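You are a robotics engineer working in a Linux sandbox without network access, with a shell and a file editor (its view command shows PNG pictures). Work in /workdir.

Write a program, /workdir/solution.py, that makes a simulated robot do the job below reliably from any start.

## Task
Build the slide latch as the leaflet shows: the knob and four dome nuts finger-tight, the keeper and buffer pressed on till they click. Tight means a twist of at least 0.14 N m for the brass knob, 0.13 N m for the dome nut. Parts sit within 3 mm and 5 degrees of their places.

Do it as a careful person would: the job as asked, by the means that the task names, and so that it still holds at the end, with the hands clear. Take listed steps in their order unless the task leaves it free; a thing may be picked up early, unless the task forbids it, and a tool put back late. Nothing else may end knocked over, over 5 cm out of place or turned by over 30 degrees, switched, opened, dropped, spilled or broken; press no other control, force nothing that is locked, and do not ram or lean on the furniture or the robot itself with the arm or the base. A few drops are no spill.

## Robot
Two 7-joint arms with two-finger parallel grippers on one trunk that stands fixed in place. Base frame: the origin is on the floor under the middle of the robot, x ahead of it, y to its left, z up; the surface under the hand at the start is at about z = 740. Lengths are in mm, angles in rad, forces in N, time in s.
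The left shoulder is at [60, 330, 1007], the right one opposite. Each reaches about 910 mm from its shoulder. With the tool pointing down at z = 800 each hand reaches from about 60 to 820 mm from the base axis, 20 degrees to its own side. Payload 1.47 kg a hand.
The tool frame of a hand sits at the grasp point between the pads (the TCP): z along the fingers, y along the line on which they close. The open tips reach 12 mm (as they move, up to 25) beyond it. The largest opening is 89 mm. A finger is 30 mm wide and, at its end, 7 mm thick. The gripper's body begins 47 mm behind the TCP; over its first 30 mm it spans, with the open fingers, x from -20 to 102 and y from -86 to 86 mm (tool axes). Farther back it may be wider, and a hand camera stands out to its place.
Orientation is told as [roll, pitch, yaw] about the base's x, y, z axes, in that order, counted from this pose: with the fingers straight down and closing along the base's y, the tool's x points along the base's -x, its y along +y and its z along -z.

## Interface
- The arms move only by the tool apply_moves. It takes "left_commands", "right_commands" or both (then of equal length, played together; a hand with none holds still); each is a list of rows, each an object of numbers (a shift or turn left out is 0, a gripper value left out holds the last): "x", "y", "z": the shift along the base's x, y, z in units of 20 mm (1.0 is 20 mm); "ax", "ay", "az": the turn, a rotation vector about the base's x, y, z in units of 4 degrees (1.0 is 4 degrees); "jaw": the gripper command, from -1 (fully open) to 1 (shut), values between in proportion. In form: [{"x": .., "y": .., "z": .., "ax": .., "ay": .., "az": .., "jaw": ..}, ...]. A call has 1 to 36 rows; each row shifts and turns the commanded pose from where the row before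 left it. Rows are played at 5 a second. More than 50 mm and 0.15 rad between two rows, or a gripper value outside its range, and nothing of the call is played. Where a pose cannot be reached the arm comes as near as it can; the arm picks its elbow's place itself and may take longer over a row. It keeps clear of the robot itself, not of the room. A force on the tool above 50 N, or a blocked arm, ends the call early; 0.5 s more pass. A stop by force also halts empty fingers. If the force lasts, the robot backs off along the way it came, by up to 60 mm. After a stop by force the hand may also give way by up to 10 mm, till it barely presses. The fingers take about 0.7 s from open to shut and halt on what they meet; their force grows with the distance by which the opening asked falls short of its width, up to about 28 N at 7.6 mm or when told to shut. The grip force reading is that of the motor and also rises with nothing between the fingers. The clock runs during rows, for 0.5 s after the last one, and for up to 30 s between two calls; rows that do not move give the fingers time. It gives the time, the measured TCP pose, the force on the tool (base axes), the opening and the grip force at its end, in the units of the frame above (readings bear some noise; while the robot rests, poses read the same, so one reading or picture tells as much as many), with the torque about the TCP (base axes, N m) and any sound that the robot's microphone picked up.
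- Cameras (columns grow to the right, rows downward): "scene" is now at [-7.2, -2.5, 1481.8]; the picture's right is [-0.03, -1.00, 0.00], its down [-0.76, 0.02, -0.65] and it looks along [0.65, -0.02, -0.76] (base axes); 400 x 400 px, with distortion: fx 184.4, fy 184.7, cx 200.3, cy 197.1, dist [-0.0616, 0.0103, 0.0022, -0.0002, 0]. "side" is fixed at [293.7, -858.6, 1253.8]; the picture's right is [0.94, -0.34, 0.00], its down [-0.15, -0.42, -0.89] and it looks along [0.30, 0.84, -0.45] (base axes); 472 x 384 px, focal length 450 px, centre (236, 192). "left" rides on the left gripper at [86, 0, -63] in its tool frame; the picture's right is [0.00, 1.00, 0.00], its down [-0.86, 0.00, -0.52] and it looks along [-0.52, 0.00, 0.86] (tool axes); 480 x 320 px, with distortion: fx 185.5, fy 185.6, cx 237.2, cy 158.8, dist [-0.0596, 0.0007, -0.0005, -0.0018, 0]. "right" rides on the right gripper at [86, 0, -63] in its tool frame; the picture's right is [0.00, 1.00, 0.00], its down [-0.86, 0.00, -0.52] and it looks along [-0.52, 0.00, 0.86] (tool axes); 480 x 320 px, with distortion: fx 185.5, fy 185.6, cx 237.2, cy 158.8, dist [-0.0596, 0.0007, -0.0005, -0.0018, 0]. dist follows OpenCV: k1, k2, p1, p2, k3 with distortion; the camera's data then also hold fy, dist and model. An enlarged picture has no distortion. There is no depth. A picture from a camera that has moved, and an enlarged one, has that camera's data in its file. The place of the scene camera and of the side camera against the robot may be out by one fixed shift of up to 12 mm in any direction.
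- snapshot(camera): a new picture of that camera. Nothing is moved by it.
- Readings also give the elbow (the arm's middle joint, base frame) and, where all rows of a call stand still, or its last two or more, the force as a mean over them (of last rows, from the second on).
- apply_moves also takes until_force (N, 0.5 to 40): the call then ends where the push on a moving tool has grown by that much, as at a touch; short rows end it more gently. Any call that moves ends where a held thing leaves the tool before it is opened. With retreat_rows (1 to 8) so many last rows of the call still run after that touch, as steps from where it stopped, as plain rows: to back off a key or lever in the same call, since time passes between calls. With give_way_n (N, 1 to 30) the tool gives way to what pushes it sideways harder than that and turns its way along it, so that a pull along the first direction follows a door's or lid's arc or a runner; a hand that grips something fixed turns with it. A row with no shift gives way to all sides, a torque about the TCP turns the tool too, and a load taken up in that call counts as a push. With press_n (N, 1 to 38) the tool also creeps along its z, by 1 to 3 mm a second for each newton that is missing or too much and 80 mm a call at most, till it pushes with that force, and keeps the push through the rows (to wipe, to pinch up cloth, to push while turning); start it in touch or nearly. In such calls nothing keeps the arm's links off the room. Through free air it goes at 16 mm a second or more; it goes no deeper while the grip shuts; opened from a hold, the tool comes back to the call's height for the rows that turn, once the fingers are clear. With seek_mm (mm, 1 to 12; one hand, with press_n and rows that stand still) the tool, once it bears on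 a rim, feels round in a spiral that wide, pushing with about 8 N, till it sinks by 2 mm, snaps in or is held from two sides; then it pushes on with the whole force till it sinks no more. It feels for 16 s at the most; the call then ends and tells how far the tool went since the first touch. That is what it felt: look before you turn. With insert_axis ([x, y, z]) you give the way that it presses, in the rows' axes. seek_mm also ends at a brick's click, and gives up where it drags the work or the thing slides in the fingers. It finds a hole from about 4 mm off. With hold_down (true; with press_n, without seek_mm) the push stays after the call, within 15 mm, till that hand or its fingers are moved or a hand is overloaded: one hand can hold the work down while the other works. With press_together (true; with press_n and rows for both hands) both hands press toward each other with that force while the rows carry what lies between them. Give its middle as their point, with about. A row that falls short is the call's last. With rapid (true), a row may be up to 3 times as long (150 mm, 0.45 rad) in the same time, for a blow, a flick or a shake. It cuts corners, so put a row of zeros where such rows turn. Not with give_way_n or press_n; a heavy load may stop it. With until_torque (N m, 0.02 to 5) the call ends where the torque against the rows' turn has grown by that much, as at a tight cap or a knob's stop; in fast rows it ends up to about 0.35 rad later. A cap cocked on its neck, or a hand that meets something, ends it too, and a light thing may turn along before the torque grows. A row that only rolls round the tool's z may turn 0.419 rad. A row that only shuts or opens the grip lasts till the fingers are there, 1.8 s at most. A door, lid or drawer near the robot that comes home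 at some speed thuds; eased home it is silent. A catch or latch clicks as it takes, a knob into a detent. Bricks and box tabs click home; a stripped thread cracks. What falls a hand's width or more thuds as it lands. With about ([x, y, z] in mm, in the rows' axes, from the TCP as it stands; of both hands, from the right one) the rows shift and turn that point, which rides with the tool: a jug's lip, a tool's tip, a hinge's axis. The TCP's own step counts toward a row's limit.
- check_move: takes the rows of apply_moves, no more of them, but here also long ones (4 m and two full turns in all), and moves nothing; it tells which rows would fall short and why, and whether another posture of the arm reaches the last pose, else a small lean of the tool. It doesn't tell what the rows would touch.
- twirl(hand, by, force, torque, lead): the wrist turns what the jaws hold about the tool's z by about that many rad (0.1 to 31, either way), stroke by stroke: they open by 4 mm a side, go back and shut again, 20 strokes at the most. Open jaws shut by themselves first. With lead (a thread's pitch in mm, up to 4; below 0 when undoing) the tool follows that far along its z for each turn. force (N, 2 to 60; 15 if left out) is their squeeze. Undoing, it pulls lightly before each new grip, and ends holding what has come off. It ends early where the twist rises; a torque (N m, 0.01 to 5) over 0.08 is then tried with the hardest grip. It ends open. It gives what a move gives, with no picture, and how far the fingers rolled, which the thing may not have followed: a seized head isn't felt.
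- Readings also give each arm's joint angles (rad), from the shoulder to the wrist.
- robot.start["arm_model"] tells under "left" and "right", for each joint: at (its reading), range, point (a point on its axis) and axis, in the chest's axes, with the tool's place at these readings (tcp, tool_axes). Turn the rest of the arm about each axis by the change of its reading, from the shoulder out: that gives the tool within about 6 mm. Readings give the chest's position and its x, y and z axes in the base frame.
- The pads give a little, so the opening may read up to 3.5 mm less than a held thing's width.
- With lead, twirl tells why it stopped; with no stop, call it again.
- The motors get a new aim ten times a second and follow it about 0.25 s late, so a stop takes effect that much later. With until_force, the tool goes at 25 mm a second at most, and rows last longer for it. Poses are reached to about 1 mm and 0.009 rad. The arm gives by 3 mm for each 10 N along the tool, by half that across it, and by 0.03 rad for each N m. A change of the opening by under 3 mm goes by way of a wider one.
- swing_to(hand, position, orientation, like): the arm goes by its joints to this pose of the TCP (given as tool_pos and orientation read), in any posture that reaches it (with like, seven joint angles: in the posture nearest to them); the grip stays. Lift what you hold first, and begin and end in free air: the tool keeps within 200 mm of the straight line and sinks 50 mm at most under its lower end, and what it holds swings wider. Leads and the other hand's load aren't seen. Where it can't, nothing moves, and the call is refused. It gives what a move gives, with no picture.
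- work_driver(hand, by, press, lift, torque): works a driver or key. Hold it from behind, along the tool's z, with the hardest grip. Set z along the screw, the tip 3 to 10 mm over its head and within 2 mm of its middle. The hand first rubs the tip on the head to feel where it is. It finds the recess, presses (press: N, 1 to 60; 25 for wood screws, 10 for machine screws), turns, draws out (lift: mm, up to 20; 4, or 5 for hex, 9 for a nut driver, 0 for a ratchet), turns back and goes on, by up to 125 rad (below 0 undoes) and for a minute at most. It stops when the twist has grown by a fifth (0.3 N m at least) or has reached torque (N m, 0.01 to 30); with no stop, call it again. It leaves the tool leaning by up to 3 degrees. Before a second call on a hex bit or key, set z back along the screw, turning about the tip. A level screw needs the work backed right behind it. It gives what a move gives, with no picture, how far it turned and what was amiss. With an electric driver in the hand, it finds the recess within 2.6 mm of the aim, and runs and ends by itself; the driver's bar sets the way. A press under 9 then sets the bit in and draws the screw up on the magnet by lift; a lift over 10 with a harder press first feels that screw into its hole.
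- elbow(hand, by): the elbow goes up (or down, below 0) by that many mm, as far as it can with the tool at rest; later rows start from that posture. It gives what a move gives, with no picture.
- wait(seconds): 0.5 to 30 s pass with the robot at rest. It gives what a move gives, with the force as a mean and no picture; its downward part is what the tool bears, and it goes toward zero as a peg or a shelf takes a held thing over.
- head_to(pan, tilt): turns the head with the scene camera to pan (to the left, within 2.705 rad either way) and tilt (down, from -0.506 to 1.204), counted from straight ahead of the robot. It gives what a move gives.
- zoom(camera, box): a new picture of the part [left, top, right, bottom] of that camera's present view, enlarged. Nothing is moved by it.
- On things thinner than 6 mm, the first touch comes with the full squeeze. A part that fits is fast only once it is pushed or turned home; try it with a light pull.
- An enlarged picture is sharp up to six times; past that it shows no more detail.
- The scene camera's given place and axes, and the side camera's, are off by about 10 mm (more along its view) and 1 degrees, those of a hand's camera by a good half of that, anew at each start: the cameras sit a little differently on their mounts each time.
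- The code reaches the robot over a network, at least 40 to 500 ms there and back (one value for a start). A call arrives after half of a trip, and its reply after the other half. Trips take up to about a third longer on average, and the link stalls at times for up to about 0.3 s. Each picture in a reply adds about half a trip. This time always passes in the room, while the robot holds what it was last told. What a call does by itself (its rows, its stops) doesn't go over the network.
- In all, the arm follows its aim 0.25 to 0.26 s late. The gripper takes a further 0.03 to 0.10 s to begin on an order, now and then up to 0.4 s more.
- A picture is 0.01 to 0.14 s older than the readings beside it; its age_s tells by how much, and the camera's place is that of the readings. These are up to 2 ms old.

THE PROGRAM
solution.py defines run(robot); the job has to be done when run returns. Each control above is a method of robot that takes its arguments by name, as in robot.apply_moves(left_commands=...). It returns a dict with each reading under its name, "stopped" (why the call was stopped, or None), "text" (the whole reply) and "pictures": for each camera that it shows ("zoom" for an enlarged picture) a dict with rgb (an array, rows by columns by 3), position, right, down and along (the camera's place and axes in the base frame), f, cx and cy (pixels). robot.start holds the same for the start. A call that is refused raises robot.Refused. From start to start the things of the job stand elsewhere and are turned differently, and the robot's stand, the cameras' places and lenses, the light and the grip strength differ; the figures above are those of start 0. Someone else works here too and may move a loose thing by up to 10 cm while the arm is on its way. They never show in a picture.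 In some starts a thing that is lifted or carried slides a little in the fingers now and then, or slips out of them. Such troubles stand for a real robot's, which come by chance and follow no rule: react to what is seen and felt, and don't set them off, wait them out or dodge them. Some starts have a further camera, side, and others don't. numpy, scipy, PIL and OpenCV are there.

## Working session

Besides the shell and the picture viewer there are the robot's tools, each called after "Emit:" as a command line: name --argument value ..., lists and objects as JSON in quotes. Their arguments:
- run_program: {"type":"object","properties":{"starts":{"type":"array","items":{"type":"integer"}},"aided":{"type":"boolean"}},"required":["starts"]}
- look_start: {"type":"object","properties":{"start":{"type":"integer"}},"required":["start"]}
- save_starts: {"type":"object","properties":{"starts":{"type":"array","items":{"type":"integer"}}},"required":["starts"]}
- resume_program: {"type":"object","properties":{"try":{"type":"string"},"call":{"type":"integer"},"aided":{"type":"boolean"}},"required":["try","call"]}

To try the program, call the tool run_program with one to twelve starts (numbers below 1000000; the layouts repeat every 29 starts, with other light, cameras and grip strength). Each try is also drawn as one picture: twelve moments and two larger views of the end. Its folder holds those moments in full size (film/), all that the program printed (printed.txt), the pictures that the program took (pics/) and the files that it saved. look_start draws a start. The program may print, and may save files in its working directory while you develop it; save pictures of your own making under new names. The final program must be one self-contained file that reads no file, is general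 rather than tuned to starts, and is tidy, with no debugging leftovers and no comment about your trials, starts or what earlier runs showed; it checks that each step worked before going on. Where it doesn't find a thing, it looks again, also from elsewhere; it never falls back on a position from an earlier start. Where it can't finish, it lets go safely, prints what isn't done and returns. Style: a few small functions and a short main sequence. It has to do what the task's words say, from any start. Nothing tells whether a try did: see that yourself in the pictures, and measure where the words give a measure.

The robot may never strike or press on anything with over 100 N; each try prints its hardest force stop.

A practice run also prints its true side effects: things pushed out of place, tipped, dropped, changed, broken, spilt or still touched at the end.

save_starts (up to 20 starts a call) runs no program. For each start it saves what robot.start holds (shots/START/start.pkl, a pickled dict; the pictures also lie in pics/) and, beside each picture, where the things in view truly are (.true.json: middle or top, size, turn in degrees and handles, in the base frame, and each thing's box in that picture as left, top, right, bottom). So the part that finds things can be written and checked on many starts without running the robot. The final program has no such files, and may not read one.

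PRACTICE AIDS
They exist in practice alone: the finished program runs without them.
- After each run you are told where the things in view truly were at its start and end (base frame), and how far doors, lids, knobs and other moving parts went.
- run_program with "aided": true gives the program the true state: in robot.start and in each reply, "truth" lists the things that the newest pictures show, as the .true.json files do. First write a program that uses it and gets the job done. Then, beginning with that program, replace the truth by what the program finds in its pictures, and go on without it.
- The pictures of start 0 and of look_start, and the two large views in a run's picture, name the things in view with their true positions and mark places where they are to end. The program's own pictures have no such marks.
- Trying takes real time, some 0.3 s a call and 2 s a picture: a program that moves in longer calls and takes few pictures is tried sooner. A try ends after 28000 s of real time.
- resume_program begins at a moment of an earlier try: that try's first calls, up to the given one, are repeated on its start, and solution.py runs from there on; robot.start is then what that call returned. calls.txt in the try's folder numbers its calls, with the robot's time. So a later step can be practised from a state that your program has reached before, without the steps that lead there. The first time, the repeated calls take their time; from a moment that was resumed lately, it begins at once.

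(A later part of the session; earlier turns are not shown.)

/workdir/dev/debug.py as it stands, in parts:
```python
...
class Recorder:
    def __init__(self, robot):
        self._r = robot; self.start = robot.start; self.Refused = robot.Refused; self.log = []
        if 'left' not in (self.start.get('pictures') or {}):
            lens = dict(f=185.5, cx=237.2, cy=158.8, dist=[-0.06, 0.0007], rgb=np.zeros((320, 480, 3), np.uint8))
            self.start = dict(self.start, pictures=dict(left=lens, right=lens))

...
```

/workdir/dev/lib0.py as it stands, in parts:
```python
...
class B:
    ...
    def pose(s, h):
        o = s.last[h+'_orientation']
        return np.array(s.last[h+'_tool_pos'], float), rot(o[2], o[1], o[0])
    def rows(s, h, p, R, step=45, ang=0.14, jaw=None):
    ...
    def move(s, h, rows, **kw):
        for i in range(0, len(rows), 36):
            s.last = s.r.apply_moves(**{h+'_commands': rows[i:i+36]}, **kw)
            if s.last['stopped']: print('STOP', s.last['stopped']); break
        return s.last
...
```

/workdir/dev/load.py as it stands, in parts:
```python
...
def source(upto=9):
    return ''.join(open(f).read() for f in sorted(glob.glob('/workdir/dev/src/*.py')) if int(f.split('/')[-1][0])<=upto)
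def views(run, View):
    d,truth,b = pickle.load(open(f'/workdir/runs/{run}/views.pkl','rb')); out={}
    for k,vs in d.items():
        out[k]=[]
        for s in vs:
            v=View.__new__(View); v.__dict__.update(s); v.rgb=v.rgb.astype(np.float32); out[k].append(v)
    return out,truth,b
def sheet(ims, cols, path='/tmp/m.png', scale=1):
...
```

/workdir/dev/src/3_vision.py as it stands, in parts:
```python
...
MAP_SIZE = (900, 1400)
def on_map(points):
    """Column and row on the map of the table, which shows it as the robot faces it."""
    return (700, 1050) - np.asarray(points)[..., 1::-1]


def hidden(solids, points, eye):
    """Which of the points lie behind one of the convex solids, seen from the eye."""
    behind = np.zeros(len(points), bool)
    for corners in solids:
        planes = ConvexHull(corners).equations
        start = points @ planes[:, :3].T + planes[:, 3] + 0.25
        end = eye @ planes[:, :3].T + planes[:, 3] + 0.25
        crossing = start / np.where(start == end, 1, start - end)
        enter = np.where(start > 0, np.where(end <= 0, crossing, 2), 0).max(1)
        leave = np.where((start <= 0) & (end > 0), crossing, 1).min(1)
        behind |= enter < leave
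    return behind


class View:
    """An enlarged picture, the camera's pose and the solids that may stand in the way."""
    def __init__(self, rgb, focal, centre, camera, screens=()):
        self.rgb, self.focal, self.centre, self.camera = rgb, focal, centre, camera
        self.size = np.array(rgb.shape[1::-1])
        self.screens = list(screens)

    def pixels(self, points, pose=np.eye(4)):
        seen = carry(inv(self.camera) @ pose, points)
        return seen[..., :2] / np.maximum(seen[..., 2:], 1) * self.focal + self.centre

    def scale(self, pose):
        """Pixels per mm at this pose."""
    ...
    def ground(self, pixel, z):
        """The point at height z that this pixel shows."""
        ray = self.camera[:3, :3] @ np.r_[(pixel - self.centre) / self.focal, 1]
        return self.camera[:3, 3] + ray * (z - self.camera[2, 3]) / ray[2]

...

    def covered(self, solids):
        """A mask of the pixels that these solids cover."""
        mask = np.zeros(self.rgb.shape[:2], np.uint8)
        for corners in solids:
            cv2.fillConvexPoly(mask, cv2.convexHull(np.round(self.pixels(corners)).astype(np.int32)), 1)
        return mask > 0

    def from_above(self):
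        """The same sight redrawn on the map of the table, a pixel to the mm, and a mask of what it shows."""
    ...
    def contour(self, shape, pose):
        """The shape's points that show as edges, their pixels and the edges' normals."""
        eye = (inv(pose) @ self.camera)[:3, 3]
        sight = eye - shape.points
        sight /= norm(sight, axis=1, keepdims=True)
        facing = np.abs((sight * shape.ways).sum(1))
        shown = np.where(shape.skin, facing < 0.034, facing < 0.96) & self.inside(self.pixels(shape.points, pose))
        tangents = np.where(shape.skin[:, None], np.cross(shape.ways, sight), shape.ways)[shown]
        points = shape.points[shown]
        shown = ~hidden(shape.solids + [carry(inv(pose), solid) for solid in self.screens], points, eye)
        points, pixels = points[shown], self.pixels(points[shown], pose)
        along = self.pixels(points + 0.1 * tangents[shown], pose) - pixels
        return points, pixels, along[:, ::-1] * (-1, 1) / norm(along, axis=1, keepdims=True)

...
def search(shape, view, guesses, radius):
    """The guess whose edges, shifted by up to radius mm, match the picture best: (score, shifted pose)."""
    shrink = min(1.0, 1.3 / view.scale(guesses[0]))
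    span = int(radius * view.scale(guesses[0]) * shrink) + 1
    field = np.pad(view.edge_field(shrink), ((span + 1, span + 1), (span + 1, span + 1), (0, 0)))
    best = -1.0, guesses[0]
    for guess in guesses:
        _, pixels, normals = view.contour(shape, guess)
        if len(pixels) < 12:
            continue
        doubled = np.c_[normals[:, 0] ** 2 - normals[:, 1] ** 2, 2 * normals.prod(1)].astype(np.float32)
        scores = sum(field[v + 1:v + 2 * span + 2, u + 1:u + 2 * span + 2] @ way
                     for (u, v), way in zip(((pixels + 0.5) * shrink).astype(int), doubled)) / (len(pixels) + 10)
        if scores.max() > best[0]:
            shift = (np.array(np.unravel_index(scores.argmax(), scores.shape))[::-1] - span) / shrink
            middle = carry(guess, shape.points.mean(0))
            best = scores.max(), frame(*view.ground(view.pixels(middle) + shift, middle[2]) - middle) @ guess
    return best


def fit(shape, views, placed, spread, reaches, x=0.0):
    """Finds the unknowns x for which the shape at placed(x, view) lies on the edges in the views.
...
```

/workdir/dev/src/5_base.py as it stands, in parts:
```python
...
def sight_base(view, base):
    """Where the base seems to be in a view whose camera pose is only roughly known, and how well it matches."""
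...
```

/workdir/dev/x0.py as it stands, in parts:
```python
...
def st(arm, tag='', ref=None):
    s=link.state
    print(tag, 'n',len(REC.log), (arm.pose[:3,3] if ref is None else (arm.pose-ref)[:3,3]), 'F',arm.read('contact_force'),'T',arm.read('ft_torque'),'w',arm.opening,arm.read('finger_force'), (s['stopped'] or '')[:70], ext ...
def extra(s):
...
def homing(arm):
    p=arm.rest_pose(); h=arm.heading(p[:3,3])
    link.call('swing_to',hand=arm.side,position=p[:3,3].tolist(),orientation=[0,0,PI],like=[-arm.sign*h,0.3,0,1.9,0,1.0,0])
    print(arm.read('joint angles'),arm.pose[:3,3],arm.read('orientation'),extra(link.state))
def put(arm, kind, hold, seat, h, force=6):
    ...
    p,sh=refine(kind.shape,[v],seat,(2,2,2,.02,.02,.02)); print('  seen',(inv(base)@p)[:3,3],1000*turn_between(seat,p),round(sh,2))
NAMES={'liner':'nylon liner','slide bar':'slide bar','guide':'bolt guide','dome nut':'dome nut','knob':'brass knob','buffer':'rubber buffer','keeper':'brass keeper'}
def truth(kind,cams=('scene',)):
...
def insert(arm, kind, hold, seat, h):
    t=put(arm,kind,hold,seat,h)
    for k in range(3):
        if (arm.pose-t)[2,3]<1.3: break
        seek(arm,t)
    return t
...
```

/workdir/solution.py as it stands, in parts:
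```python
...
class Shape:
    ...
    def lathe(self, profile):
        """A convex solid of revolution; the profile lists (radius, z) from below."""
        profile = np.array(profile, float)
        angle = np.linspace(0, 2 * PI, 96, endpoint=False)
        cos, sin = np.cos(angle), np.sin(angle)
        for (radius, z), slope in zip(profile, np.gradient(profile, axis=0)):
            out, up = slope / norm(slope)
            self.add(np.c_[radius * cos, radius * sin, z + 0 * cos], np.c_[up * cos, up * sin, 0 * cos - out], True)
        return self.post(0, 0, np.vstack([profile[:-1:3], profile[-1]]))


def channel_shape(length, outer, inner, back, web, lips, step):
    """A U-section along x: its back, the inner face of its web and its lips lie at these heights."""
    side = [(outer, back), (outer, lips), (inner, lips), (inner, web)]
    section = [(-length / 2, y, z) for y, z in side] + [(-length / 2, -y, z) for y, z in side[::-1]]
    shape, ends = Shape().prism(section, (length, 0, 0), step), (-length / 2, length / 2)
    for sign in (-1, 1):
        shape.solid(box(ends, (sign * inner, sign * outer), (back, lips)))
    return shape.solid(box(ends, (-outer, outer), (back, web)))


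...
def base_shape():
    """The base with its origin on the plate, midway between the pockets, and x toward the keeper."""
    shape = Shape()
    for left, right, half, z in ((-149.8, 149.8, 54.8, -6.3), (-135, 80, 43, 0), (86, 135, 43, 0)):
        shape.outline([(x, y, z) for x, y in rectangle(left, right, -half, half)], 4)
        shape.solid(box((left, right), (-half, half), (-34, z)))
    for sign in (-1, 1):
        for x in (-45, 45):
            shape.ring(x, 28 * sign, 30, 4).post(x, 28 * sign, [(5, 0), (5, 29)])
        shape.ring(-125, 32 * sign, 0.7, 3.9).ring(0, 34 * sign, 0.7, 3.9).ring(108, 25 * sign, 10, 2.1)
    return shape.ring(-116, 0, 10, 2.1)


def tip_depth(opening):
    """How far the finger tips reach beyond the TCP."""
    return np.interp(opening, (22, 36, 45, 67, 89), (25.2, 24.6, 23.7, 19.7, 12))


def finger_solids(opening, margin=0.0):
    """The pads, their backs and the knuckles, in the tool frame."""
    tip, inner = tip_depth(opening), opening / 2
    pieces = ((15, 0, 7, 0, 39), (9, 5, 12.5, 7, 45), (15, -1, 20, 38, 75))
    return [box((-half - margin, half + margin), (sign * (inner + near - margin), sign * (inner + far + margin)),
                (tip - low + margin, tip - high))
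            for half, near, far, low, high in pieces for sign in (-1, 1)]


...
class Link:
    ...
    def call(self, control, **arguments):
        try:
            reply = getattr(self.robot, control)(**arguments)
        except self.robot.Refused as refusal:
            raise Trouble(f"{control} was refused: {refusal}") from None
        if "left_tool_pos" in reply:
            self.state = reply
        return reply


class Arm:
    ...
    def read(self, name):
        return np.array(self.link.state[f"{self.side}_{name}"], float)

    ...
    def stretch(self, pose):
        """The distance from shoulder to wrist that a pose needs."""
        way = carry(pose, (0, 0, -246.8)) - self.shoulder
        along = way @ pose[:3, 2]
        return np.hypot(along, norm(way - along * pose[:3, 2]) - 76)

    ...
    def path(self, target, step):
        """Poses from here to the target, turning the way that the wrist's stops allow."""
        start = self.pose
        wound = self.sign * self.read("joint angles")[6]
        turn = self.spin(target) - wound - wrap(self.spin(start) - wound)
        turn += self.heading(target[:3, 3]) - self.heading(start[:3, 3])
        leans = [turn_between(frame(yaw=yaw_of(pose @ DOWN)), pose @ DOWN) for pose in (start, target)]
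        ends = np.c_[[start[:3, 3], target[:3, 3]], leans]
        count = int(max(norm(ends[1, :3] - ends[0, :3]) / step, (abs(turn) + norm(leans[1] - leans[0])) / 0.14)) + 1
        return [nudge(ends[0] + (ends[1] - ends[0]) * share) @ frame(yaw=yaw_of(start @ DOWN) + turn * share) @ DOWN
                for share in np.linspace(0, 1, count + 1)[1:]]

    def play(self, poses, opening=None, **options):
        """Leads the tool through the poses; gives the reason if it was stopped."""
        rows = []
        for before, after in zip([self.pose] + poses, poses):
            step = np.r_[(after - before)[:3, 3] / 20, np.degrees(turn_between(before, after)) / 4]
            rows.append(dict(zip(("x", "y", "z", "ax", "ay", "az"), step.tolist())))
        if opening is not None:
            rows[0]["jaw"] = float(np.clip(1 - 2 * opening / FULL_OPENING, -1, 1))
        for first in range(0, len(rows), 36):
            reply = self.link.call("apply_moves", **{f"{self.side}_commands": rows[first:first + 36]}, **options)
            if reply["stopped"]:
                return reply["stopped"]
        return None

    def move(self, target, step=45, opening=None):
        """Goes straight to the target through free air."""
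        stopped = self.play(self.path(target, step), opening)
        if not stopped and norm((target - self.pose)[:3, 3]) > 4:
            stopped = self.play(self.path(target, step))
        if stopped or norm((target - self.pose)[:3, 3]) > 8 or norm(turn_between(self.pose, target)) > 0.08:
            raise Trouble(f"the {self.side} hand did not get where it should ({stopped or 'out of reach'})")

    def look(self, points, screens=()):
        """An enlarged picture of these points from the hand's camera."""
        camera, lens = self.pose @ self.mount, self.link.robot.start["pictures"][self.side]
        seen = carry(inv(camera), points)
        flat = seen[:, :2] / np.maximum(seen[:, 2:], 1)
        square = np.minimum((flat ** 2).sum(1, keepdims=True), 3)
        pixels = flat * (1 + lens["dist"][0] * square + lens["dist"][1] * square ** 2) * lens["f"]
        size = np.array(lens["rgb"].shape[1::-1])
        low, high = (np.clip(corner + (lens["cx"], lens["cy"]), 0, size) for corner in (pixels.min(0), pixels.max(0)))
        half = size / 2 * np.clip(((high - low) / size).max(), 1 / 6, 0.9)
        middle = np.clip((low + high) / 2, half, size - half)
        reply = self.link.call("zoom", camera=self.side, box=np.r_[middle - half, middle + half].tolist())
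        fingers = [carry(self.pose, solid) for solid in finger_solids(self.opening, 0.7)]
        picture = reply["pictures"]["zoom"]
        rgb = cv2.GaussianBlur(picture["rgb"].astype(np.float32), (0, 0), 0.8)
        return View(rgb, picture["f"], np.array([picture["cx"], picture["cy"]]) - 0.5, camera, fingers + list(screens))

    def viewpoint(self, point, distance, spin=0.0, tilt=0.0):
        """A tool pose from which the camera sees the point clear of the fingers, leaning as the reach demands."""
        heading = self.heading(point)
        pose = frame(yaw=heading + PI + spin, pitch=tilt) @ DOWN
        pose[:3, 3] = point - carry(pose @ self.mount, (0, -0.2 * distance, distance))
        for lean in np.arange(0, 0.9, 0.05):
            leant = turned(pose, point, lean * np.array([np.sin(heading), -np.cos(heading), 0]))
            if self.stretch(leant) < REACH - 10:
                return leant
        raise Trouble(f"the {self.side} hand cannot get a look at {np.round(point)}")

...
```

View /tmp/m.png

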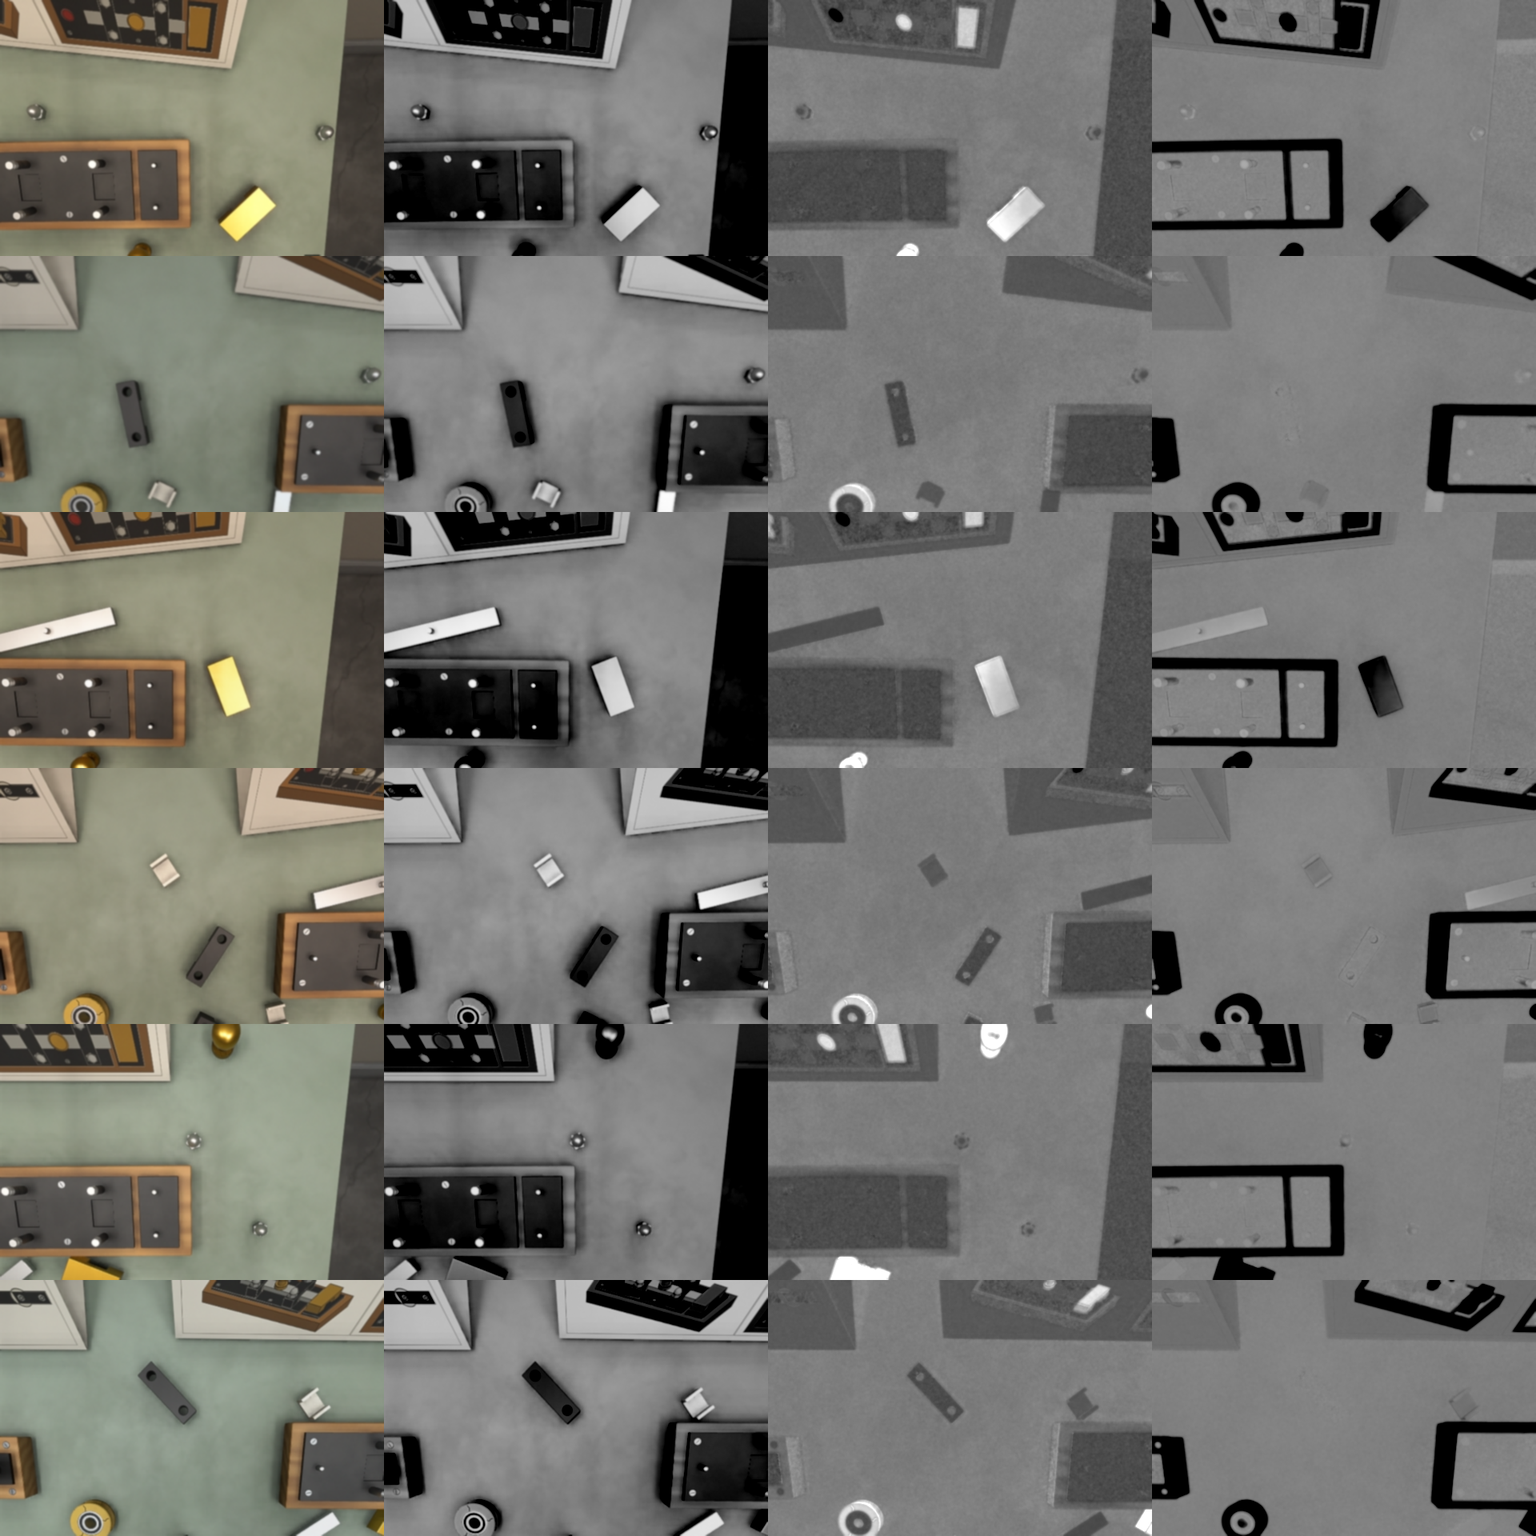

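```bash
cd /workdir && cp -r dev/src dev/src_old && cat > dev/src/1_geometry.py <<'EOF'
"""Builds the slide latch: liners, bar, guides, dome nuts, knob, buffer and keeper.

Lengths are in mm and angles in rad. A pose is a 4 x 4 matrix in the robot's base frame.
A part's own frame lies in the middle of its underside, with z up.
"""
from dataclasses import dataclass
from functools import cached_property, lru_cache
from itertools import product

import cv2
import numpy as np
from numpy.linalg import inv, norm
from scipy import ndimage
from scipy.optimize import least_squares
from scipy.spatial import ConvexHull
from scipy.spatial.transform import Rotation

PI = np.pi
TABLE_Z = 740.0
PLATE_Z = TABLE_Z + 35


class Trouble(Exception):
    """A step did not work."""


# ---------------------------------------------------------------- geometry

def frame(x=0.0, y=0.0, z=0.0, yaw=0.0, pitch=0.0, roll=0.0):
    pose = np.eye(4)
    pose[:3, :3] = Rotation.from_euler("xyz", [roll, pitch, yaw]).as_matrix()
    pose[:3, 3] = x, y, z
    return pose


def nudge(step):
    """The pose for a shift and a rotation vector, six numbers in all."""
    pose = np.eye(4)
    pose[:3, :3] = Rotation.from_rotvec(step[3:6]).as_matrix()
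    pose[:3, 3] = step[:3]
    return pose


def carry(pose, points):
    return np.asarray(points, float) @ pose[:3, :3].T + pose[:3, 3]


def shifted(pose, shift):
    pose = pose.copy()
    pose[:3, 3] += shift
    return pose


def raised(pose, height):
    return shifted(pose, (0, 0, height))


def turned(pose, point, rotvec):
    """The pose after a turn about a point."""
    return nudge(np.r_[point, rotvec]) @ shifted(pose, -np.asarray(point))


def shift_between(start, end):
    return end[:3, 3] - start[:3, 3]


def turn_between(start, end):
    return Rotation.from_matrix(end[:3, :3] @ start[:3, :3].T).as_rotvec()


def yaw_of(pose):
    return np.arctan2(pose[1, 0] - pose[0, 1], pose[0, 0] + pose[1, 1])


def tilt_of(pose):
    return np.arccos(np.clip(pose[2, 2], -1, 1))


def wrap(angle, period=2 * PI):
    return (angle + period / 2) % period - period / 2


def box(xs, ys, zs):
    return np.array(list(product(xs, ys, zs)), float)


def lattice(corners, step):
    """Points that fill the box around these corners."""
    return box(*(np.linspace(low, high, int((high - low) / step) + 2)
                 for low, high in zip(corners.min(0), corners.max(0))))
EOF
cat > dev/src/2_shapes.py <<'EOF'
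# ---------------------------------------------------------------- shapes

class Shape:
    """Points on a thing's sharp edges and round skin, and the convex solids that make up its body."""

    def __init__(self):
        self.points = np.zeros((0, 3))
        self.ways = np.zeros((0, 3))  # the tangent of an edge, the normal of the skin
        self.skin = np.zeros(0, bool)
        self.solids = []

    @cached_property
    def hulls(self):
        return [ConvexHull(corners).equations for corners in self.solids]

    def add(self, points, ways, skin=False):
        self.points = np.vstack([self.points, points])
        self.ways = np.vstack([self.ways, np.broadcast_to(ways, points.shape)])
        self.skin = np.r_[self.skin, np.full(len(points), skin)]
        return self

    def edges(self, starts, ends, step):
        for start, end in zip(starts, ends):
            length = norm(end - start)
            way = (end - start) / length
            self.add(start + np.linspace(1, length - 1, max(2, int(length / step)))[:, None] * way, way)
        return self

    def outline(self, corners, step):
        corners = np.array(corners, float)
        return self.edges(corners, np.roll(corners, 1, 0), step)

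    def prism(self, section, depth, step):
        near = np.array(section, float)
        return self.outline(near, step).outline(near + depth, step).edges(near, near + depth, step)

    def ring(self, x, y, z, radius):
        angle = np.linspace(0, 2 * PI, int(8 + 4 * radius), endpoint=False)
        cos, sin = np.cos(angle), np.sin(angle)
        return self.add(np.c_[x + radius * cos, y + radius * sin, z + 0 * angle], np.c_[-sin, cos, 0 * angle])

    def solid(self, corners):
        self.solids.append(np.array(corners, float))
        return self

    def post(self, x, y, profile):
        angle = np.linspace(0, 2 * PI, 16, endpoint=False)
        return self.solid([(x + r * np.cos(a), y + r * np.sin(a), z) for r, z in profile for a in angle])

    def lathe(self, profile):
        """A convex solid of revolution; the profile lists (radius, z) from below."""
        profile = np.array(profile, float)
        angle = np.linspace(0, 2 * PI, 96, endpoint=False)
        cos, sin = np.cos(angle), np.sin(angle)
        for (radius, z), slope in zip(profile, np.gradient(profile, axis=0)):
            out, up = slope / norm(slope)
            self.add(np.c_[radius * cos, radius * sin, z + 0 * cos], np.c_[up * cos, up * sin, 0 * cos - out], True)
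        return self.post(0, 0, np.vstack([profile[:-1:3], profile[-1]]))


def rectangle(left, right, half, z):
    return [(left, -half, z), (right, -half, z), (right, half, z), (left, half, z)]


def channel_shape(length, outer, inner, back, web, lips, step):
    """A U-section along x: its back, the inner face of its web and its lips lie at these heights."""
    side = [(outer, back), (outer, lips), (inner, lips), (inner, web)]
    section = [(-length / 2, y, z) for y, z in side] + [(-length / 2, -y, z) for y, z in side[::-1]]
    shape, ends = Shape().prism(section, (length, 0, 0), step), (-length / 2, length / 2)
    for sign in (-1, 1):
        shape.solid(box(ends, (sign * inner, sign * outer), (back, lips)))
    return shape.solid(box(ends, (-outer, outer), (back, web)))


def liner_shape():
    return channel_shape(23.9, 15.45, 11.65, 0.1, 5, 15.9, 1.2)


def guide_shape():
    return channel_shape(23.7, 39.9, 16.2, 21.8, 13.3, 0.2, 2).ring(0, 28, 21.8, 5.8).ring(0, -28, 21.8, 5.8)


def keeper_shape():
    return channel_shape(33.8, 34.9, 13.5, 21.9, 14.4, 0.1, 2)


def bar_shape():
    shape = Shape().prism(rectangle(-10.9, 10.9, 84.9, 0.2), (0, 0, 9.7), 2.5).ring(0, 0, 16.3, 2.9)
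    return shape.solid(box((-11, 11), (-85, 85), (0, 10))).post(0, 0, [(3.6, 10), (3.6, 15.5)])


def nut_shape():
    hexagon = np.array([(9.8 * np.cos(a), 9.8 * np.sin(a), 0.1) for a in np.arange(1, 12, 2) * PI / 6])
    shape = Shape().prism(hexagon, (0, 0, 8.2), 1.2).solid(np.vstack([hexagon, hexagon + (0, 0, 8.2)]))
    return shape.lathe([(7.9 * np.cos(a), 10.3 + 8.5 * np.sin(a)) for a in np.linspace(-0.2, 1.4, 17)])


def knob_shape():
    radii = [9.4, 11.6, 13.0, 13.9, 14.5, 14.8, 14.9, 14.95, 15, 15, 14.95, 14.85, 14.65, 14.4, 14, 13.5, 12.9, 12,
             10.4, 7.3]
    shape = Shape().ring(0, 0, 0.1, 12.9).ring(0, 0, 8, 12.9).lathe([(13, z) for z in np.linspace(0.5, 7.5, 6)])
    return shape.lathe([(8, z) for z in np.linspace(8, 20, 7)]).lathe(np.c_[radii, np.arange(20.4, 40)])


def buffer_shape():
    shape = Shape().ring(0, 0, 0.1, 10).ring(0, 0, 15.9, 10).ring(0, 0, 17.9, 7.9)
    return shape.post(0, 0, [(10, 15.9), (7.9, 17.9)]).lathe([(10, z) for z in np.linspace(0.5, 15.9, 11)])


def base_shape():
    """The base with its origin on the plate, midway between the pockets, and x toward the keeper."""
    shape = Shape()
    for left, right, half, z in ((-149.8, 149.8, 54.8, -6.3), (-135, 80, 43, 0), (86, 135, 43, 0)):
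        shape.outline(rectangle(left, right, half, z), 4).solid(box((left, right), (-half, half), (-35, z)))
    for sign in (-1, 1):
        for x in (-45, 45):
            shape.ring(x, 28 * sign, 30, 4).post(x, 28 * sign, [(5, 0), (5, 29)])
        shape.ring(-125, 32 * sign, 0.7, 3.9).ring(0, 34 * sign, 0.7, 3.9)
    for x, y in ((-116, 0), (108, -25), (108, 25)):
        shape.ring(x, y, 10, 2.1).post(x, y, [(3, 0), (3, 9)])
    return shape


def tip_depth(opening):
    """How far the finger tips reach beyond the TCP."""
    return np.interp(opening, (22, 36, 45, 67, 89), (25.2, 24.6, 23.7, 19.7, 12))


def finger_solids(opening, margin=0.0):
    """The pads, their backs and the knuckles, in the tool frame."""
    tip, inner = tip_depth(opening), opening / 2
    pieces = ((15, 0, 7, 0, 39), (9, 5, 12.5, 7, 45), (15, -1, 20, 38, 75))
    return [box((-half - margin, half + margin), (sign * (inner + near - margin), sign * (inner + far + margin)),
                (tip - low + margin, tip - high))
            for half, near, far, low, high in pieces for sign in (-1, 1)]


@lru_cache(None)
def hand_points(opening):
    """Points throughout the fingers, the gripper's body with its camera, and the wrist, in the tool frame."""
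    fingers = [lattice(solid, step) for solid, step in zip(finger_solids(opening), (5, 5, 8, 8, 12, 12))]
    body = [lattice(box((-20, 102), (-86, 86), (-47,)), 12), lattice(box((-50, 118), (-86, 86), (-80,)), 25),
            lattice(box((-65, 65), (-65, 65), (-120, -300)), 45)]
    return np.vstack(fingers + body)


@dataclass(frozen=True)
class Handle:
    """A way to take an upright part: across this direction and width, with the finger tips this high."""
    yaw: float
    width: float
    tips: float
    slack: float = 0.0  # how far from the pads' middle the part may sit


@dataclass(frozen=True, eq=False)
class Kind:
    """A sort of part. It looks the same after a turn by period; only its first handle suits its seat."""
    name: str
    shape: Shape
    colour: str
    period: float
    handles: tuple
    entry: float  # the height over its seat at which it is still clear of it
    joint: str

    @property
    def turns(self):
        return np.arange(0, 2 * PI - 0.01, self.period or PI / 6)

    @cached_property
    def bounds(self):
        corners = np.vstack(self.shape.solids)
        return box(*np.c_[corners.min(0), corners.max(0)])


BASE = base_shape()
LINER = Kind("liner", liner_shape(), "grey", PI, (Handle(0, 24, 5), Handle(PI / 2, 31, 2)), 7, "loose")
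BAR = Kind("slide bar", bar_shape(), "grey", PI,
           (Handle(0, 22, 1.5), *(Handle(yaw, 8, 10.8, 10) for yaw in np.arange(6) * PI / 6)), 15, "loose")
GUIDE = Kind("guide", guide_shape(), "grey", PI, (Handle(0, 24, 14, 3), Handle(PI / 2, 80, 4)), 34, "loose")
NUT = Kind("dome nut", nut_shape(), "grey", PI / 3, (Handle(0, 17, 1.3, 8),), 14, "thread")
KNOB = Kind("knob", knob_shape(), "brass", 0, (Handle(0, 30, 18, 4),), 11, "thread")
BUFFER = Kind("buffer", buffer_shape(), "red", 0, (Handle(0, 20, 3, 6),), 14, "snap")
KEEPER = Kind("keeper", keeper_shape(), "brass", PI, (Handle(0, 34, 13.5, 3), Handle(PI / 2, 70, 4)), 14, "snap")
KINDS = LINER, BAR, GUIDE, NUT, KNOB, BUFFER, KEEPER

STEPS = [(LINER, frame(-45, 0, -3)), (LINER, frame(45, 0, -3)), (BAR, frame(0, 0, 2, PI / 2)),
         (GUIDE, frame(-45)), (GUIDE, frame(45)), *((NUT, frame(x, y, 22)) for y in (28, -28) for x in (-45, 45)),
         (KNOB, frame(0, 0, 12)), (BUFFER, frame(-116)), (KEEPER, frame(108))]


@dataclass(eq=False)
class Part:
    kind: Kind
    pose: np.ndarray

    @property
    def solids(self):
        return [carry(self.pose, solid) for solid in self.kind.shape.solids]

    @property
    def middle(self):
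        return carry(self.pose, self.kind.bounds.mean(0))

    def surroundings(self, margin):
        return carry(self.pose, self.kind.bounds + np.sign(self.kind.bounds) * (margin, margin, 0))
EOF
python3 - <<'EOF'
p='/workdir/dev/src/3_vision.py'; s=open(p).read()
s=s.replace('''def hidden(solids, points, eye):
    """Which of the points lie behind one of the convex solids, seen from the eye."""
    behind = np.zeros(len(points), bool)
    for corners in solids:
        planes = ConvexHull(corners).equations
''','''def hidden(hulls, points, eye):
    """Which of the points lie behind one of the convex hulls, seen from the eye."""
    behind = np.zeros(len(points), bool)
    for planes in hulls:
''')
s=s.replace('''        self.screens = list(screens)

''','''        self.screens = list(screens)

    @cached_property
    def hulls(self):
        return [ConvexHull(corners).equations for corners in self.screens]

''')
s=s.replace('''        shown = ~hidden(shape.solids + [carry(inv(pose), solid) for solid in self.screens], points, eye)
''','''        shown = ~hidden(shape.hulls, points, eye) & ~hidden(self.hulls, carry(pose, points), self.camera[:3, 3])
''')
s=s.replace("frame(*view.ground(view.pixels(middle) + shift, middle[2]) - middle) @ guess","shifted(guess, view.ground(view.pixels(middle) + shift, middle[2]) - middle)")
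s=s.replace('''    def covered(self, solids):
        """A mask of the pixels that these solids cover."""
        mask = np.zeros(self.rgb.shape[:2], np.uint8)
        for corners in solids:
            cv2.fillConvexPoly(mask, cv2.convexHull(np.round(self.pixels(corners)).astype(np.int32)), 1)
        return mask > 0
''','''    def covered(self, solids):
        """A mask of the pixels that these solids cover."""
        mask = np.zeros(self.rgb.shape[:2], np.uint8)
        for corners in solids:
            paint(mask, self.pixels(corners), 1)
        return mask > 0
''')
s=s.replace('''def hidden(hulls''','''def paint(picture, pixels, value):
    cv2.fillConvexPoly(picture, cv2.convexHull(np.round(pixels).astype(np.int32)), value)


def morph(mask, operation, size):
    return cv2.morphologyEx(np.uint8(mask), operation, cv2.getStructuringElement(cv2.MORPH_ELLIPSE, (size, size))) > 0


def hidden(hulls''')
open(p,'w').write(s)
EOF
cat > dev/src/4_arms.py <<'EOF'
# ---------------------------------------------------------------- arms

DOWN = np.diag([-1.0, 1.0, -1.0, 1.0])
CAMERA_ON_TOOL = frame(86, 0, -63, pitch=-0.5438) @ frame(yaw=PI / 2)
REACH = 636  # from shoulder to wrist, with the elbow still a little bent
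FULL_OPENING = 89
PLUMB = [0, 0, -1]


class Link:
    """The robot, its newest readings and all that it has heard."""

    def __init__(self, robot):
        self.robot = robot
        self.state = robot.start
        self.sounds = []

    def call(self, control, **arguments):
        try:
            reply = getattr(self.robot, control)(**arguments)
        except self.robot.Refused as refusal:
            raise Trouble(f"{control} was refused: {refusal}") from None
        if "left_tool_pos" in reply:
            self.state = reply
        self.sounds += str(reply.get("heard", "")).replace(",", " ").split()
        return reply


class Arm:
    def __init__(self, link, side):
        self.link, self.side = link, side
        self.sign = 1 if side == "left" else -1
        self.shoulder = np.array([60, 330 * self.sign, 1007.0])
        self.rest = frame(340, 480 * self.sign, 985, PI) @ DOWN
        self.mount = CAMERA_ON_TOOL

    def read(self, name):
        return np.array(self.link.state[f"{self.side}_{name}"], float)

    @property
    def pose(self):
        return frame(*self.read("tool_pos"), *self.read("orientation")[::-1]) @ DOWN

    @property
    def opening(self):
        return float(self.read("width"))

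    def heading(self, point):
        return np.arctan2(point[1] - self.shoulder[1], point[0] - self.shoulder[0])

    def spin(self, pose):
        """The wrist's turn at a pose: 0 with the camera on the far side, and at its stops near +-PI."""
        return wrap(yaw_of(pose @ DOWN) - self.heading(pose[:3, 3]) - PI)

    def stretch(self, pose):
        """The distance from shoulder to wrist that a pose needs."""
        way = carry(pose, (0, 0, -246.8)) - self.shoulder
        along = way @ pose[:3, 2]
        return np.hypot(along, norm(way - along * pose[:3, 2]) - 76)

    def reaches(self, pose):
        return 190 < self.stretch(pose) < REACH and abs(self.spin(pose)) < 2.45 and pose[1, 3] * self.sign > -260

    def drawn_in(self, pose):
        """The pose, shifted toward the shoulder if it is out of reach."""
        heading = self.heading(pose[:3, 3])
        return shifted(pose, min(0, REACH + 4 - self.stretch(pose)) * np.array([np.cos(heading), np.sin(heading), 0]))

    def path(self, target, step, start=None):
        """Poses from here to the target, turning the way that the wrist's stops allow."""
        start = self.pose if start is None else start
        wound = self.sign * self.read("joint angles")[6]
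        turn = self.spin(target) - wound - wrap(self.spin(start) - wound)
        turn += self.heading(target[:3, 3]) - self.heading(start[:3, 3])
        leans = [turn_between(frame(yaw=yaw_of(pose @ DOWN)), pose @ DOWN) for pose in (start, target)]
        leans = [lean @ frame(yaw=yaw_of(pose @ DOWN))[:3, :3] for lean, pose in zip(leans, (start, target))]
        shift = shift_between(start, target)
        count = int(max(norm(shift) / step, (abs(turn) + norm(leans[1] - leans[0])) / 0.14)) + 1
        return [frame(*start[:3, 3] + shift * share, yaw_of(start @ DOWN) + turn * share)
                @ nudge(np.r_[0, 0, 0, leans[0] + (leans[1] - leans[0]) * share]) @ DOWN
                for share in np.linspace(0, 1, count + 1)[1:]]

    def play(self, poses, opening=None, **options):
        """Leads the tool through the poses; gives the reason if it was stopped."""
        rows = []
        for before, after in zip([self.pose] + poses, poses):
            step = np.r_[shift_between(before, after) / 20, np.degrees(turn_between(before, after)) / 4]
            rows.append(dict(zip(("x", "y", "z", "ax", "ay", "az"), step.tolist())))
        if opening is not None:
            rows[0]["jaw"] = float(np.clip(1 - 2 * opening / FULL_OPENING, -1, 1))
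        for first in range(0, len(rows), 36):
            reply = self.link.call("apply_moves", **{f"{self.side}_commands": rows[first:first + 36]}, **options)
            if reply["stopped"]:
                return reply["stopped"]
        return None

    def follow(self, poses, opening=None):
        """Goes through the poses in free air, and makes sure that it arrives."""
        stopped = self.play(poses, opening)
        if not stopped and norm(shift_between(self.pose, poses[-1])) > 4:
            stopped = self.play(self.path(poses[-1], 20))
        if stopped or norm(shift_between(self.pose, poses[-1])) > 8 or norm(turn_between(self.pose, poses[-1])) > 0.08:
            raise Trouble(f"the {self.side} hand did not get where it should ({stopped or 'out of reach'})")

    def move(self, target, step=45, opening=None):
        self.follow([self.drawn_in(pose) for pose in self.path(target, step)], opening)

    def settle(self, target, tolerance):
        """Works off what is left of the way to the target."""
        for gain in (1, 1, 0.7, 0.7, 0.6, 0.6, 0.6, 0.6):
            shift, turn = shift_between(self.pose, target), turn_between(self.pose, target)
            if norm(shift) < tolerance and norm(turn) < 0.008:
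                break
            self.follow([turned(shifted(self.pose, gain * shift), self.pose[:3, 3], gain * turn)])

    def feel(self, target, force, step=1.2):
        """Goes toward the target till something resists with this force; tells whether anything did."""
        stopped = self.play(self.path(target, step), until_force=force)
        if stopped and "left the tool" in stopped:
            raise Trouble("the part left the fingers")
        return bool(stopped)

    def relax(self):
        """Gives way till the tool bears next to no force."""
        for _ in range(4):
            force = self.read("contact_force")
            if norm(force) > 3.5:
                self.play([shifted(self.pose, force * (0.12, 0.12, 0.25))])

    def set_jaws(self, opening):
        self.play([self.pose], opening)

    def untangle(self):
        """Swings to rest in the posture with the elbow up, unless the arm is near that posture."""
        joints = self.read("joint angles")
        if max(abs(joints[2]), abs(joints[4])) > 1.0:
            like = [-self.sign * self.heading(self.rest[:3, 3]), -0.3, 0, 2.4, 0, 1.0, 0]
            self.link.call("swing_to", hand=self.side, position=self.rest[:3, 3].tolist(), orientation=[0, 0, PI],
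                           like=like)

    def look(self, points, screens=()):
        """An enlarged picture of these points from the hand's camera."""
        self.link.call("wait", seconds=0.5)
        camera, lens = self.pose @ self.mount, self.link.robot.start["pictures"][self.side]
        seen = carry(inv(camera), points)
        flat = seen[:, :2] / np.maximum(seen[:, 2:], 1)
        square = np.minimum((flat ** 2).sum(1, keepdims=True), 3)
        pixels = flat * (1 + lens["dist"][0] * square + lens["dist"][1] * square ** 2) * lens["f"]
        size = np.array(lens["rgb"].shape[1::-1])
        low, high = (np.clip(corner + (lens["cx"], lens["cy"]), 0, size) for corner in (pixels.min(0), pixels.max(0)))
        half = size / 2 * np.clip(((high - low) / size).max(), 1 / 6, 0.9)
        middle = np.clip((low + high) / 2, half, size - half)
        reply = self.link.call("zoom", camera=self.side, box=np.r_[middle - half, middle + half].tolist())
        fingers = [carry(self.pose, solid) for solid in finger_solids(self.opening, 0.7)]
        picture = reply["pictures"]["zoom"]
        rgb = cv2.GaussianBlur(picture["rgb"].astype(np.float32), (0, 0), 0.8)
        return View(rgb, picture["f"], np.array([picture["cx"], picture["cy"]]) - 0.5, camera, fingers + list(screens))

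    def viewpoint(self, point, distance, spin=0.0, tilt=0.0):
        """A tool pose from which the camera sees the point clear of the fingers, leaning as the reach demands."""
        heading = self.heading(point)
        pose = frame(yaw=heading + PI + spin, pitch=tilt) @ DOWN
        pose[:3, 3] = point - carry(pose @ self.mount, (0, -0.2 * distance, distance))
        for lean in np.arange(0, 0.9, 0.05):
            leant = turned(pose, point, lean * np.array([np.sin(heading), -np.cos(heading), 0]))
            if self.stretch(leant) < REACH - 10:
                return leant
        raise Trouble(f"the {self.side} hand cannot get a look at {np.round(point)}")
EOF
cat > dev/src/6_bench.py <<'EOF'
# ---------------------------------------------------------------- what lies on the table

def classify(top, shown):
    """Sorts the map's pixels: masks of what is not bare table, by colour, and of the leaflets."""
    log = np.log(np.maximum(top.rgb, 0) + 10)
    light, green, warm = log.mean(2), log @ np.float32([-0.5, 1, -0.5]), log @ np.float32([0.5, 0, -0.5])
    plain = shown & (np.abs(warm) < 0.25) & (light > 4)
    if plain.sum() < 500:
        raise Trouble("no table in view")
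    plain &= green >= np.percentile(green[plain], 60)
    light, green, warm = (tone - np.median(tone[plain]) for tone in (light, green, warm))
    edgy = np.hypot(cv2.Sobel(light, -1, 1, 0), cv2.Sobel(light, -1, 0, 1)) > 0.45
    odd = shown & ((np.hypot(green, warm / 1.5) > 0.052) | (light < -0.7) | morph(edgy, cv2.MORPH_CLOSE, 5))
    odd = morph(morph(odd, cv2.MORPH_CLOSE, 3), cv2.MORPH_OPEN, 5)
    red, brass = odd & (warm > 0.2) & (green < -0.25), odd & (warm > 0.2) & (green > -0.1)
    card = morph(morph(odd & (light > -0.25), cv2.MORPH_CLOSE, 3), cv2.MORPH_OPEN, 9)
    return odd, {"red": red, "brass": brass, "grey": odd & ~morph(red | brass, cv2.MORPH_DILATE, 5)}, card


def guesses_for(kind, top, blob):
    """Poses in which a part of this kind might make up the blob, in a list for each way that it can lie."""
    middle, sides, angle = cv2.minAreaRect(cv2.findNonZero(np.uint8(blob)))
    size = np.ptp(kind.bounds, axis=0)
    if not 0.55 * size.max() < max(sides) < 2.2 * size.max() + 15:
        return []
    if size[1] > 60:
        yaws = -np.radians(angle + 90 * (sides[1] > sides[0])) + np.arange(-7, 8) * 2.2 / size[1]
    else:
        yaws = np.arange(0, kind.period + 0.01, 0.13)
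    x, y, _ = top.ground(np.array(middle), TABLE_Z + size[2] / 2)
    return [[frame(x, y, TABLE_Z, yaw) for yaw in yaws]]


def recognise(view, top, shown, blob, colour):
    """The part that explains the blob best, if any does."""
    best, found = 0.36, None
    for kind in KINDS:
        for guesses in guesses_for(kind, top, blob) if kind.colour == colour else ():
            part = Part(kind, search(kind.shape, view, guesses, 0.25 * np.sqrt(blob.sum()) + 8)[1])
            share = locate(part, view)
            shadow = top.covered(part.solids)
            if (shadow & shown).sum() > 0.7 * shadow.sum():
                score = share * (shadow & blob).sum() / (shadow & shown | blob).sum()
                debug("    ?", kind.name, part.pose[:2, 3], round(share, 2), round(score, 2))
                if score > best:
                    best, found = score, part
    return found


def locate(part, view):
    """Fits the pose of a part that lies on something level to the view; gives the share of its edges found."""
    start, spread = part.pose, (3, 3, 0.05 if part.kind.period else 1e-6)

    def placed(x, _):
        return turned(shifted(start, (x[0], x[1], 0)), start[:3, 3] + (x[0], x[1], 0), (0, 0, x[2]))

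    x, share = fit(part.kind.shape, [view], placed, spread, (2, 1.5, 1, 1, 0.7, 0.5, 0.5))
    part.pose = placed(x, view)
    return share


class Bench:
    """What is known of the table: the base, the parts built in, the loose ones and all else that stands there."""

    def __init__(self, base):
        self.base = base
        self.built, self.loose = [], []
        self.seen, self.clutter, self.card = np.zeros((3,) + MAP_SIZE, bool)

    def solids(self):
        return [carry(self.base, solid) for solid in BASE.solids] + sum((part.solids for part in self.built), [])

    def scan(self, view):
        """Takes in all that the view shows."""
        top, shown = view.from_above()
        shown = morph(shown, cv2.MORPH_ERODE, 5)
        odd, colours, card = classify(top, shown)
        self.loose = [part for part in self.loose if shown[top.covered(part.solids)].mean() < 0.85]
        for colour, mask in colours.items():
            blobs = self.blobs(mask & odd)
            while blobs:
                blob = blobs.pop()
                part = recognise(view, top, shown, blob, colour)
                if part:
                    self.loose = [old for old in self.loose if norm(old.middle - part.middle) > 14] + [part]
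                    odd &= ~morph(top.covered(part.solids), cv2.MORPH_DILATE, 9)
                    blobs += self.blobs(blob & odd)
        for part in self.loose:
            odd &= ~morph(top.covered(part.solids), cv2.MORPH_DILATE, 9)
        card[int(on_map(self.base[:3, 3])[1]) - 60:] = False
        self.card[shown] = sum(self.blobs(card & odd, 2500, np.inf), np.zeros(MAP_SIZE, bool))[shown]
        self.clutter[shown] = morph(odd, cv2.MORPH_OPEN, 5)[shown]
        self.seen |= shown

    @staticmethod
    def blobs(mask, least=130, most=9000):
        count, labels, stats, _ = cv2.connectedComponentsWithStats(np.uint8(mask))
        return [ndimage.binary_fill_holes(labels == label) for label in range(1, count)
                if least < stats[label, cv2.CC_STAT_AREA] < most]

    def heights(self, without=None, margin=1):
        """The map of how high things stand, each grown sideways by the margin."""
        heights = np.float32(TABLE_Z + 25 * self.clutter)
        behind = np.cumsum(np.maximum.accumulate(self.card[::-1]), 0)[::-1]
        heights = np.maximum(heights, np.float32(TABLE_Z + (behind > 0) * np.minimum(20 + 2.9 * behind, 275)))
        solids = self.solids() + sum((part.solids for part in self.loose if part is not without), [])
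        for corners in sorted(solids, key=lambda corners: corners[:, 2].max()):
            paint(heights, on_map(corners), corners[:, 2].max())
        return cv2.dilate(heights, cv2.getStructuringElement(cv2.MORPH_ELLIPSE, (2 * margin + 1,) * 2))


def map_values(picture, points):
    columns, rows = np.clip(np.round(on_map(points)), 0, np.subtract(MAP_SIZE[::-1], 1)).astype(int).T
    return picture[rows, columns]


def clearance(heights, pose, points):
    """How far the points, carried by the pose, stay above all that stands on the table."""
    points = carry(pose, points)
    return (points[:, 2] - map_values(heights, points)).min()
EOF
cat > dev/dbg0.py <<'EOF'
VERBOSE = False
def debug(*a):
    if VERBOSE or not str(a[0]).startswith('    '):
        print(f'[{len(REC.log)}]' if 'REC' in globals() else '', *a)
EOF
cat > /tmp/t4.py <<'EOF'
import sys,time; sys.path.insert(0,'/workdir/dev')
from load import *
exec(source(6)); exec(open('/workdir/dev/dbg0.py').read()); VERBOSE=len(sys.argv)>1
ims=[]
for run in ('006_start0','006_start3','006_start7','006_start9'):
    V,truth,b=views(run,View)
    base=frame(b[0],b[1],PLATE_Z,-PI/2); B=Bench(base)
    for side in ('right','left'):
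        vs=V['cal',side]; sp=np.r_[6,6,6,.015,.015,.015]
        placed=lambda x,view: view.camera@inv(view.camera@nudge(x))@base
        marks=[(v,v.contour(BASE,sight_base(v,base)[0])) for v in vs]
        x=least_squares(lambda x:np.concatenate([x/sp]+[(v.pixels(p[::20],placed(x,v))-q[::20]).ravel() for v,(p,q,_) in marks]),0*sp,x_scale=sp,loss='soft_l1').x
        x,sh=fit(BASE,vs,placed,sp,(1,.7,.5,.5),x)
        for v in V['survey',side]:
            v.camera=v.camera@nudge(x); v.screens+=B.solids(); t=time.time(); B.scan(v); dt=time.time()-t
    T={tuple(t['centre']):t for t in truth}
    print(run,round(dt,1),[(p.kind.name,min(np.round(norm(np.array(c[:2])-p.pose[:2,3]),1).item() for c in T)) for p in B.loose])
    ims.append((B.heights()-TABLE_Z)[100:850,100:1250]*3+60*B.seen[100:850,100:1250])
sheet(ims,2,scale=0.6)
EOF
python3 /tmp/t4.py
```

```text
006_start0 2.7 [('buffer', 0.4), ('knob', 1.4), ('keeper', 1.4), ('dome nut', 1.7), ('liner', 0.5), ('guide', 1.1), ('dome nut', 1.2), ('guide', 2.3), ('slide bar', 2.9), ('liner', 2.9), ('dome nut', 31.0)]
006_start3 2.7 [('dome nut', 4.7), ('buffer', 0.7), ('knob', 1.5), ('dome nut', 3.2), ('slide bar', 0.8), ('dome nut', 1.7), ('guide', 0.5), ('dome nut', 1.0), ('keeper', 0.5), ('liner', 1.2), ('liner', 1.2), ('liner', 9.4), ('guide', 0.2)]
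006_start7 2.8 [('slide bar', 6.5), ('buffer', 1.0), ('knob', 1.3), ('dome nut', 5.8), ('dome nut', 3.7), ('guide', 0.3), ('guide', 40.2), ('liner', 0.7), ('dome nut', 1.0), ('dome nut', 0.2), ('guide', 0.4), ('liner', 0.5), ('liner', 8.7)]
006_start9 2.2 [('knob', 1.0), ('buffer', 0.9), ('keeper', 0.8), ('dome nut', 1.4), ('dome nut', 0.6), ('liner', 1.2), ('guide', 1.1), ('liner', 1.0), ('guide', 1.3), ('slide bar', 1.1), ('liner', 10.4)]
```

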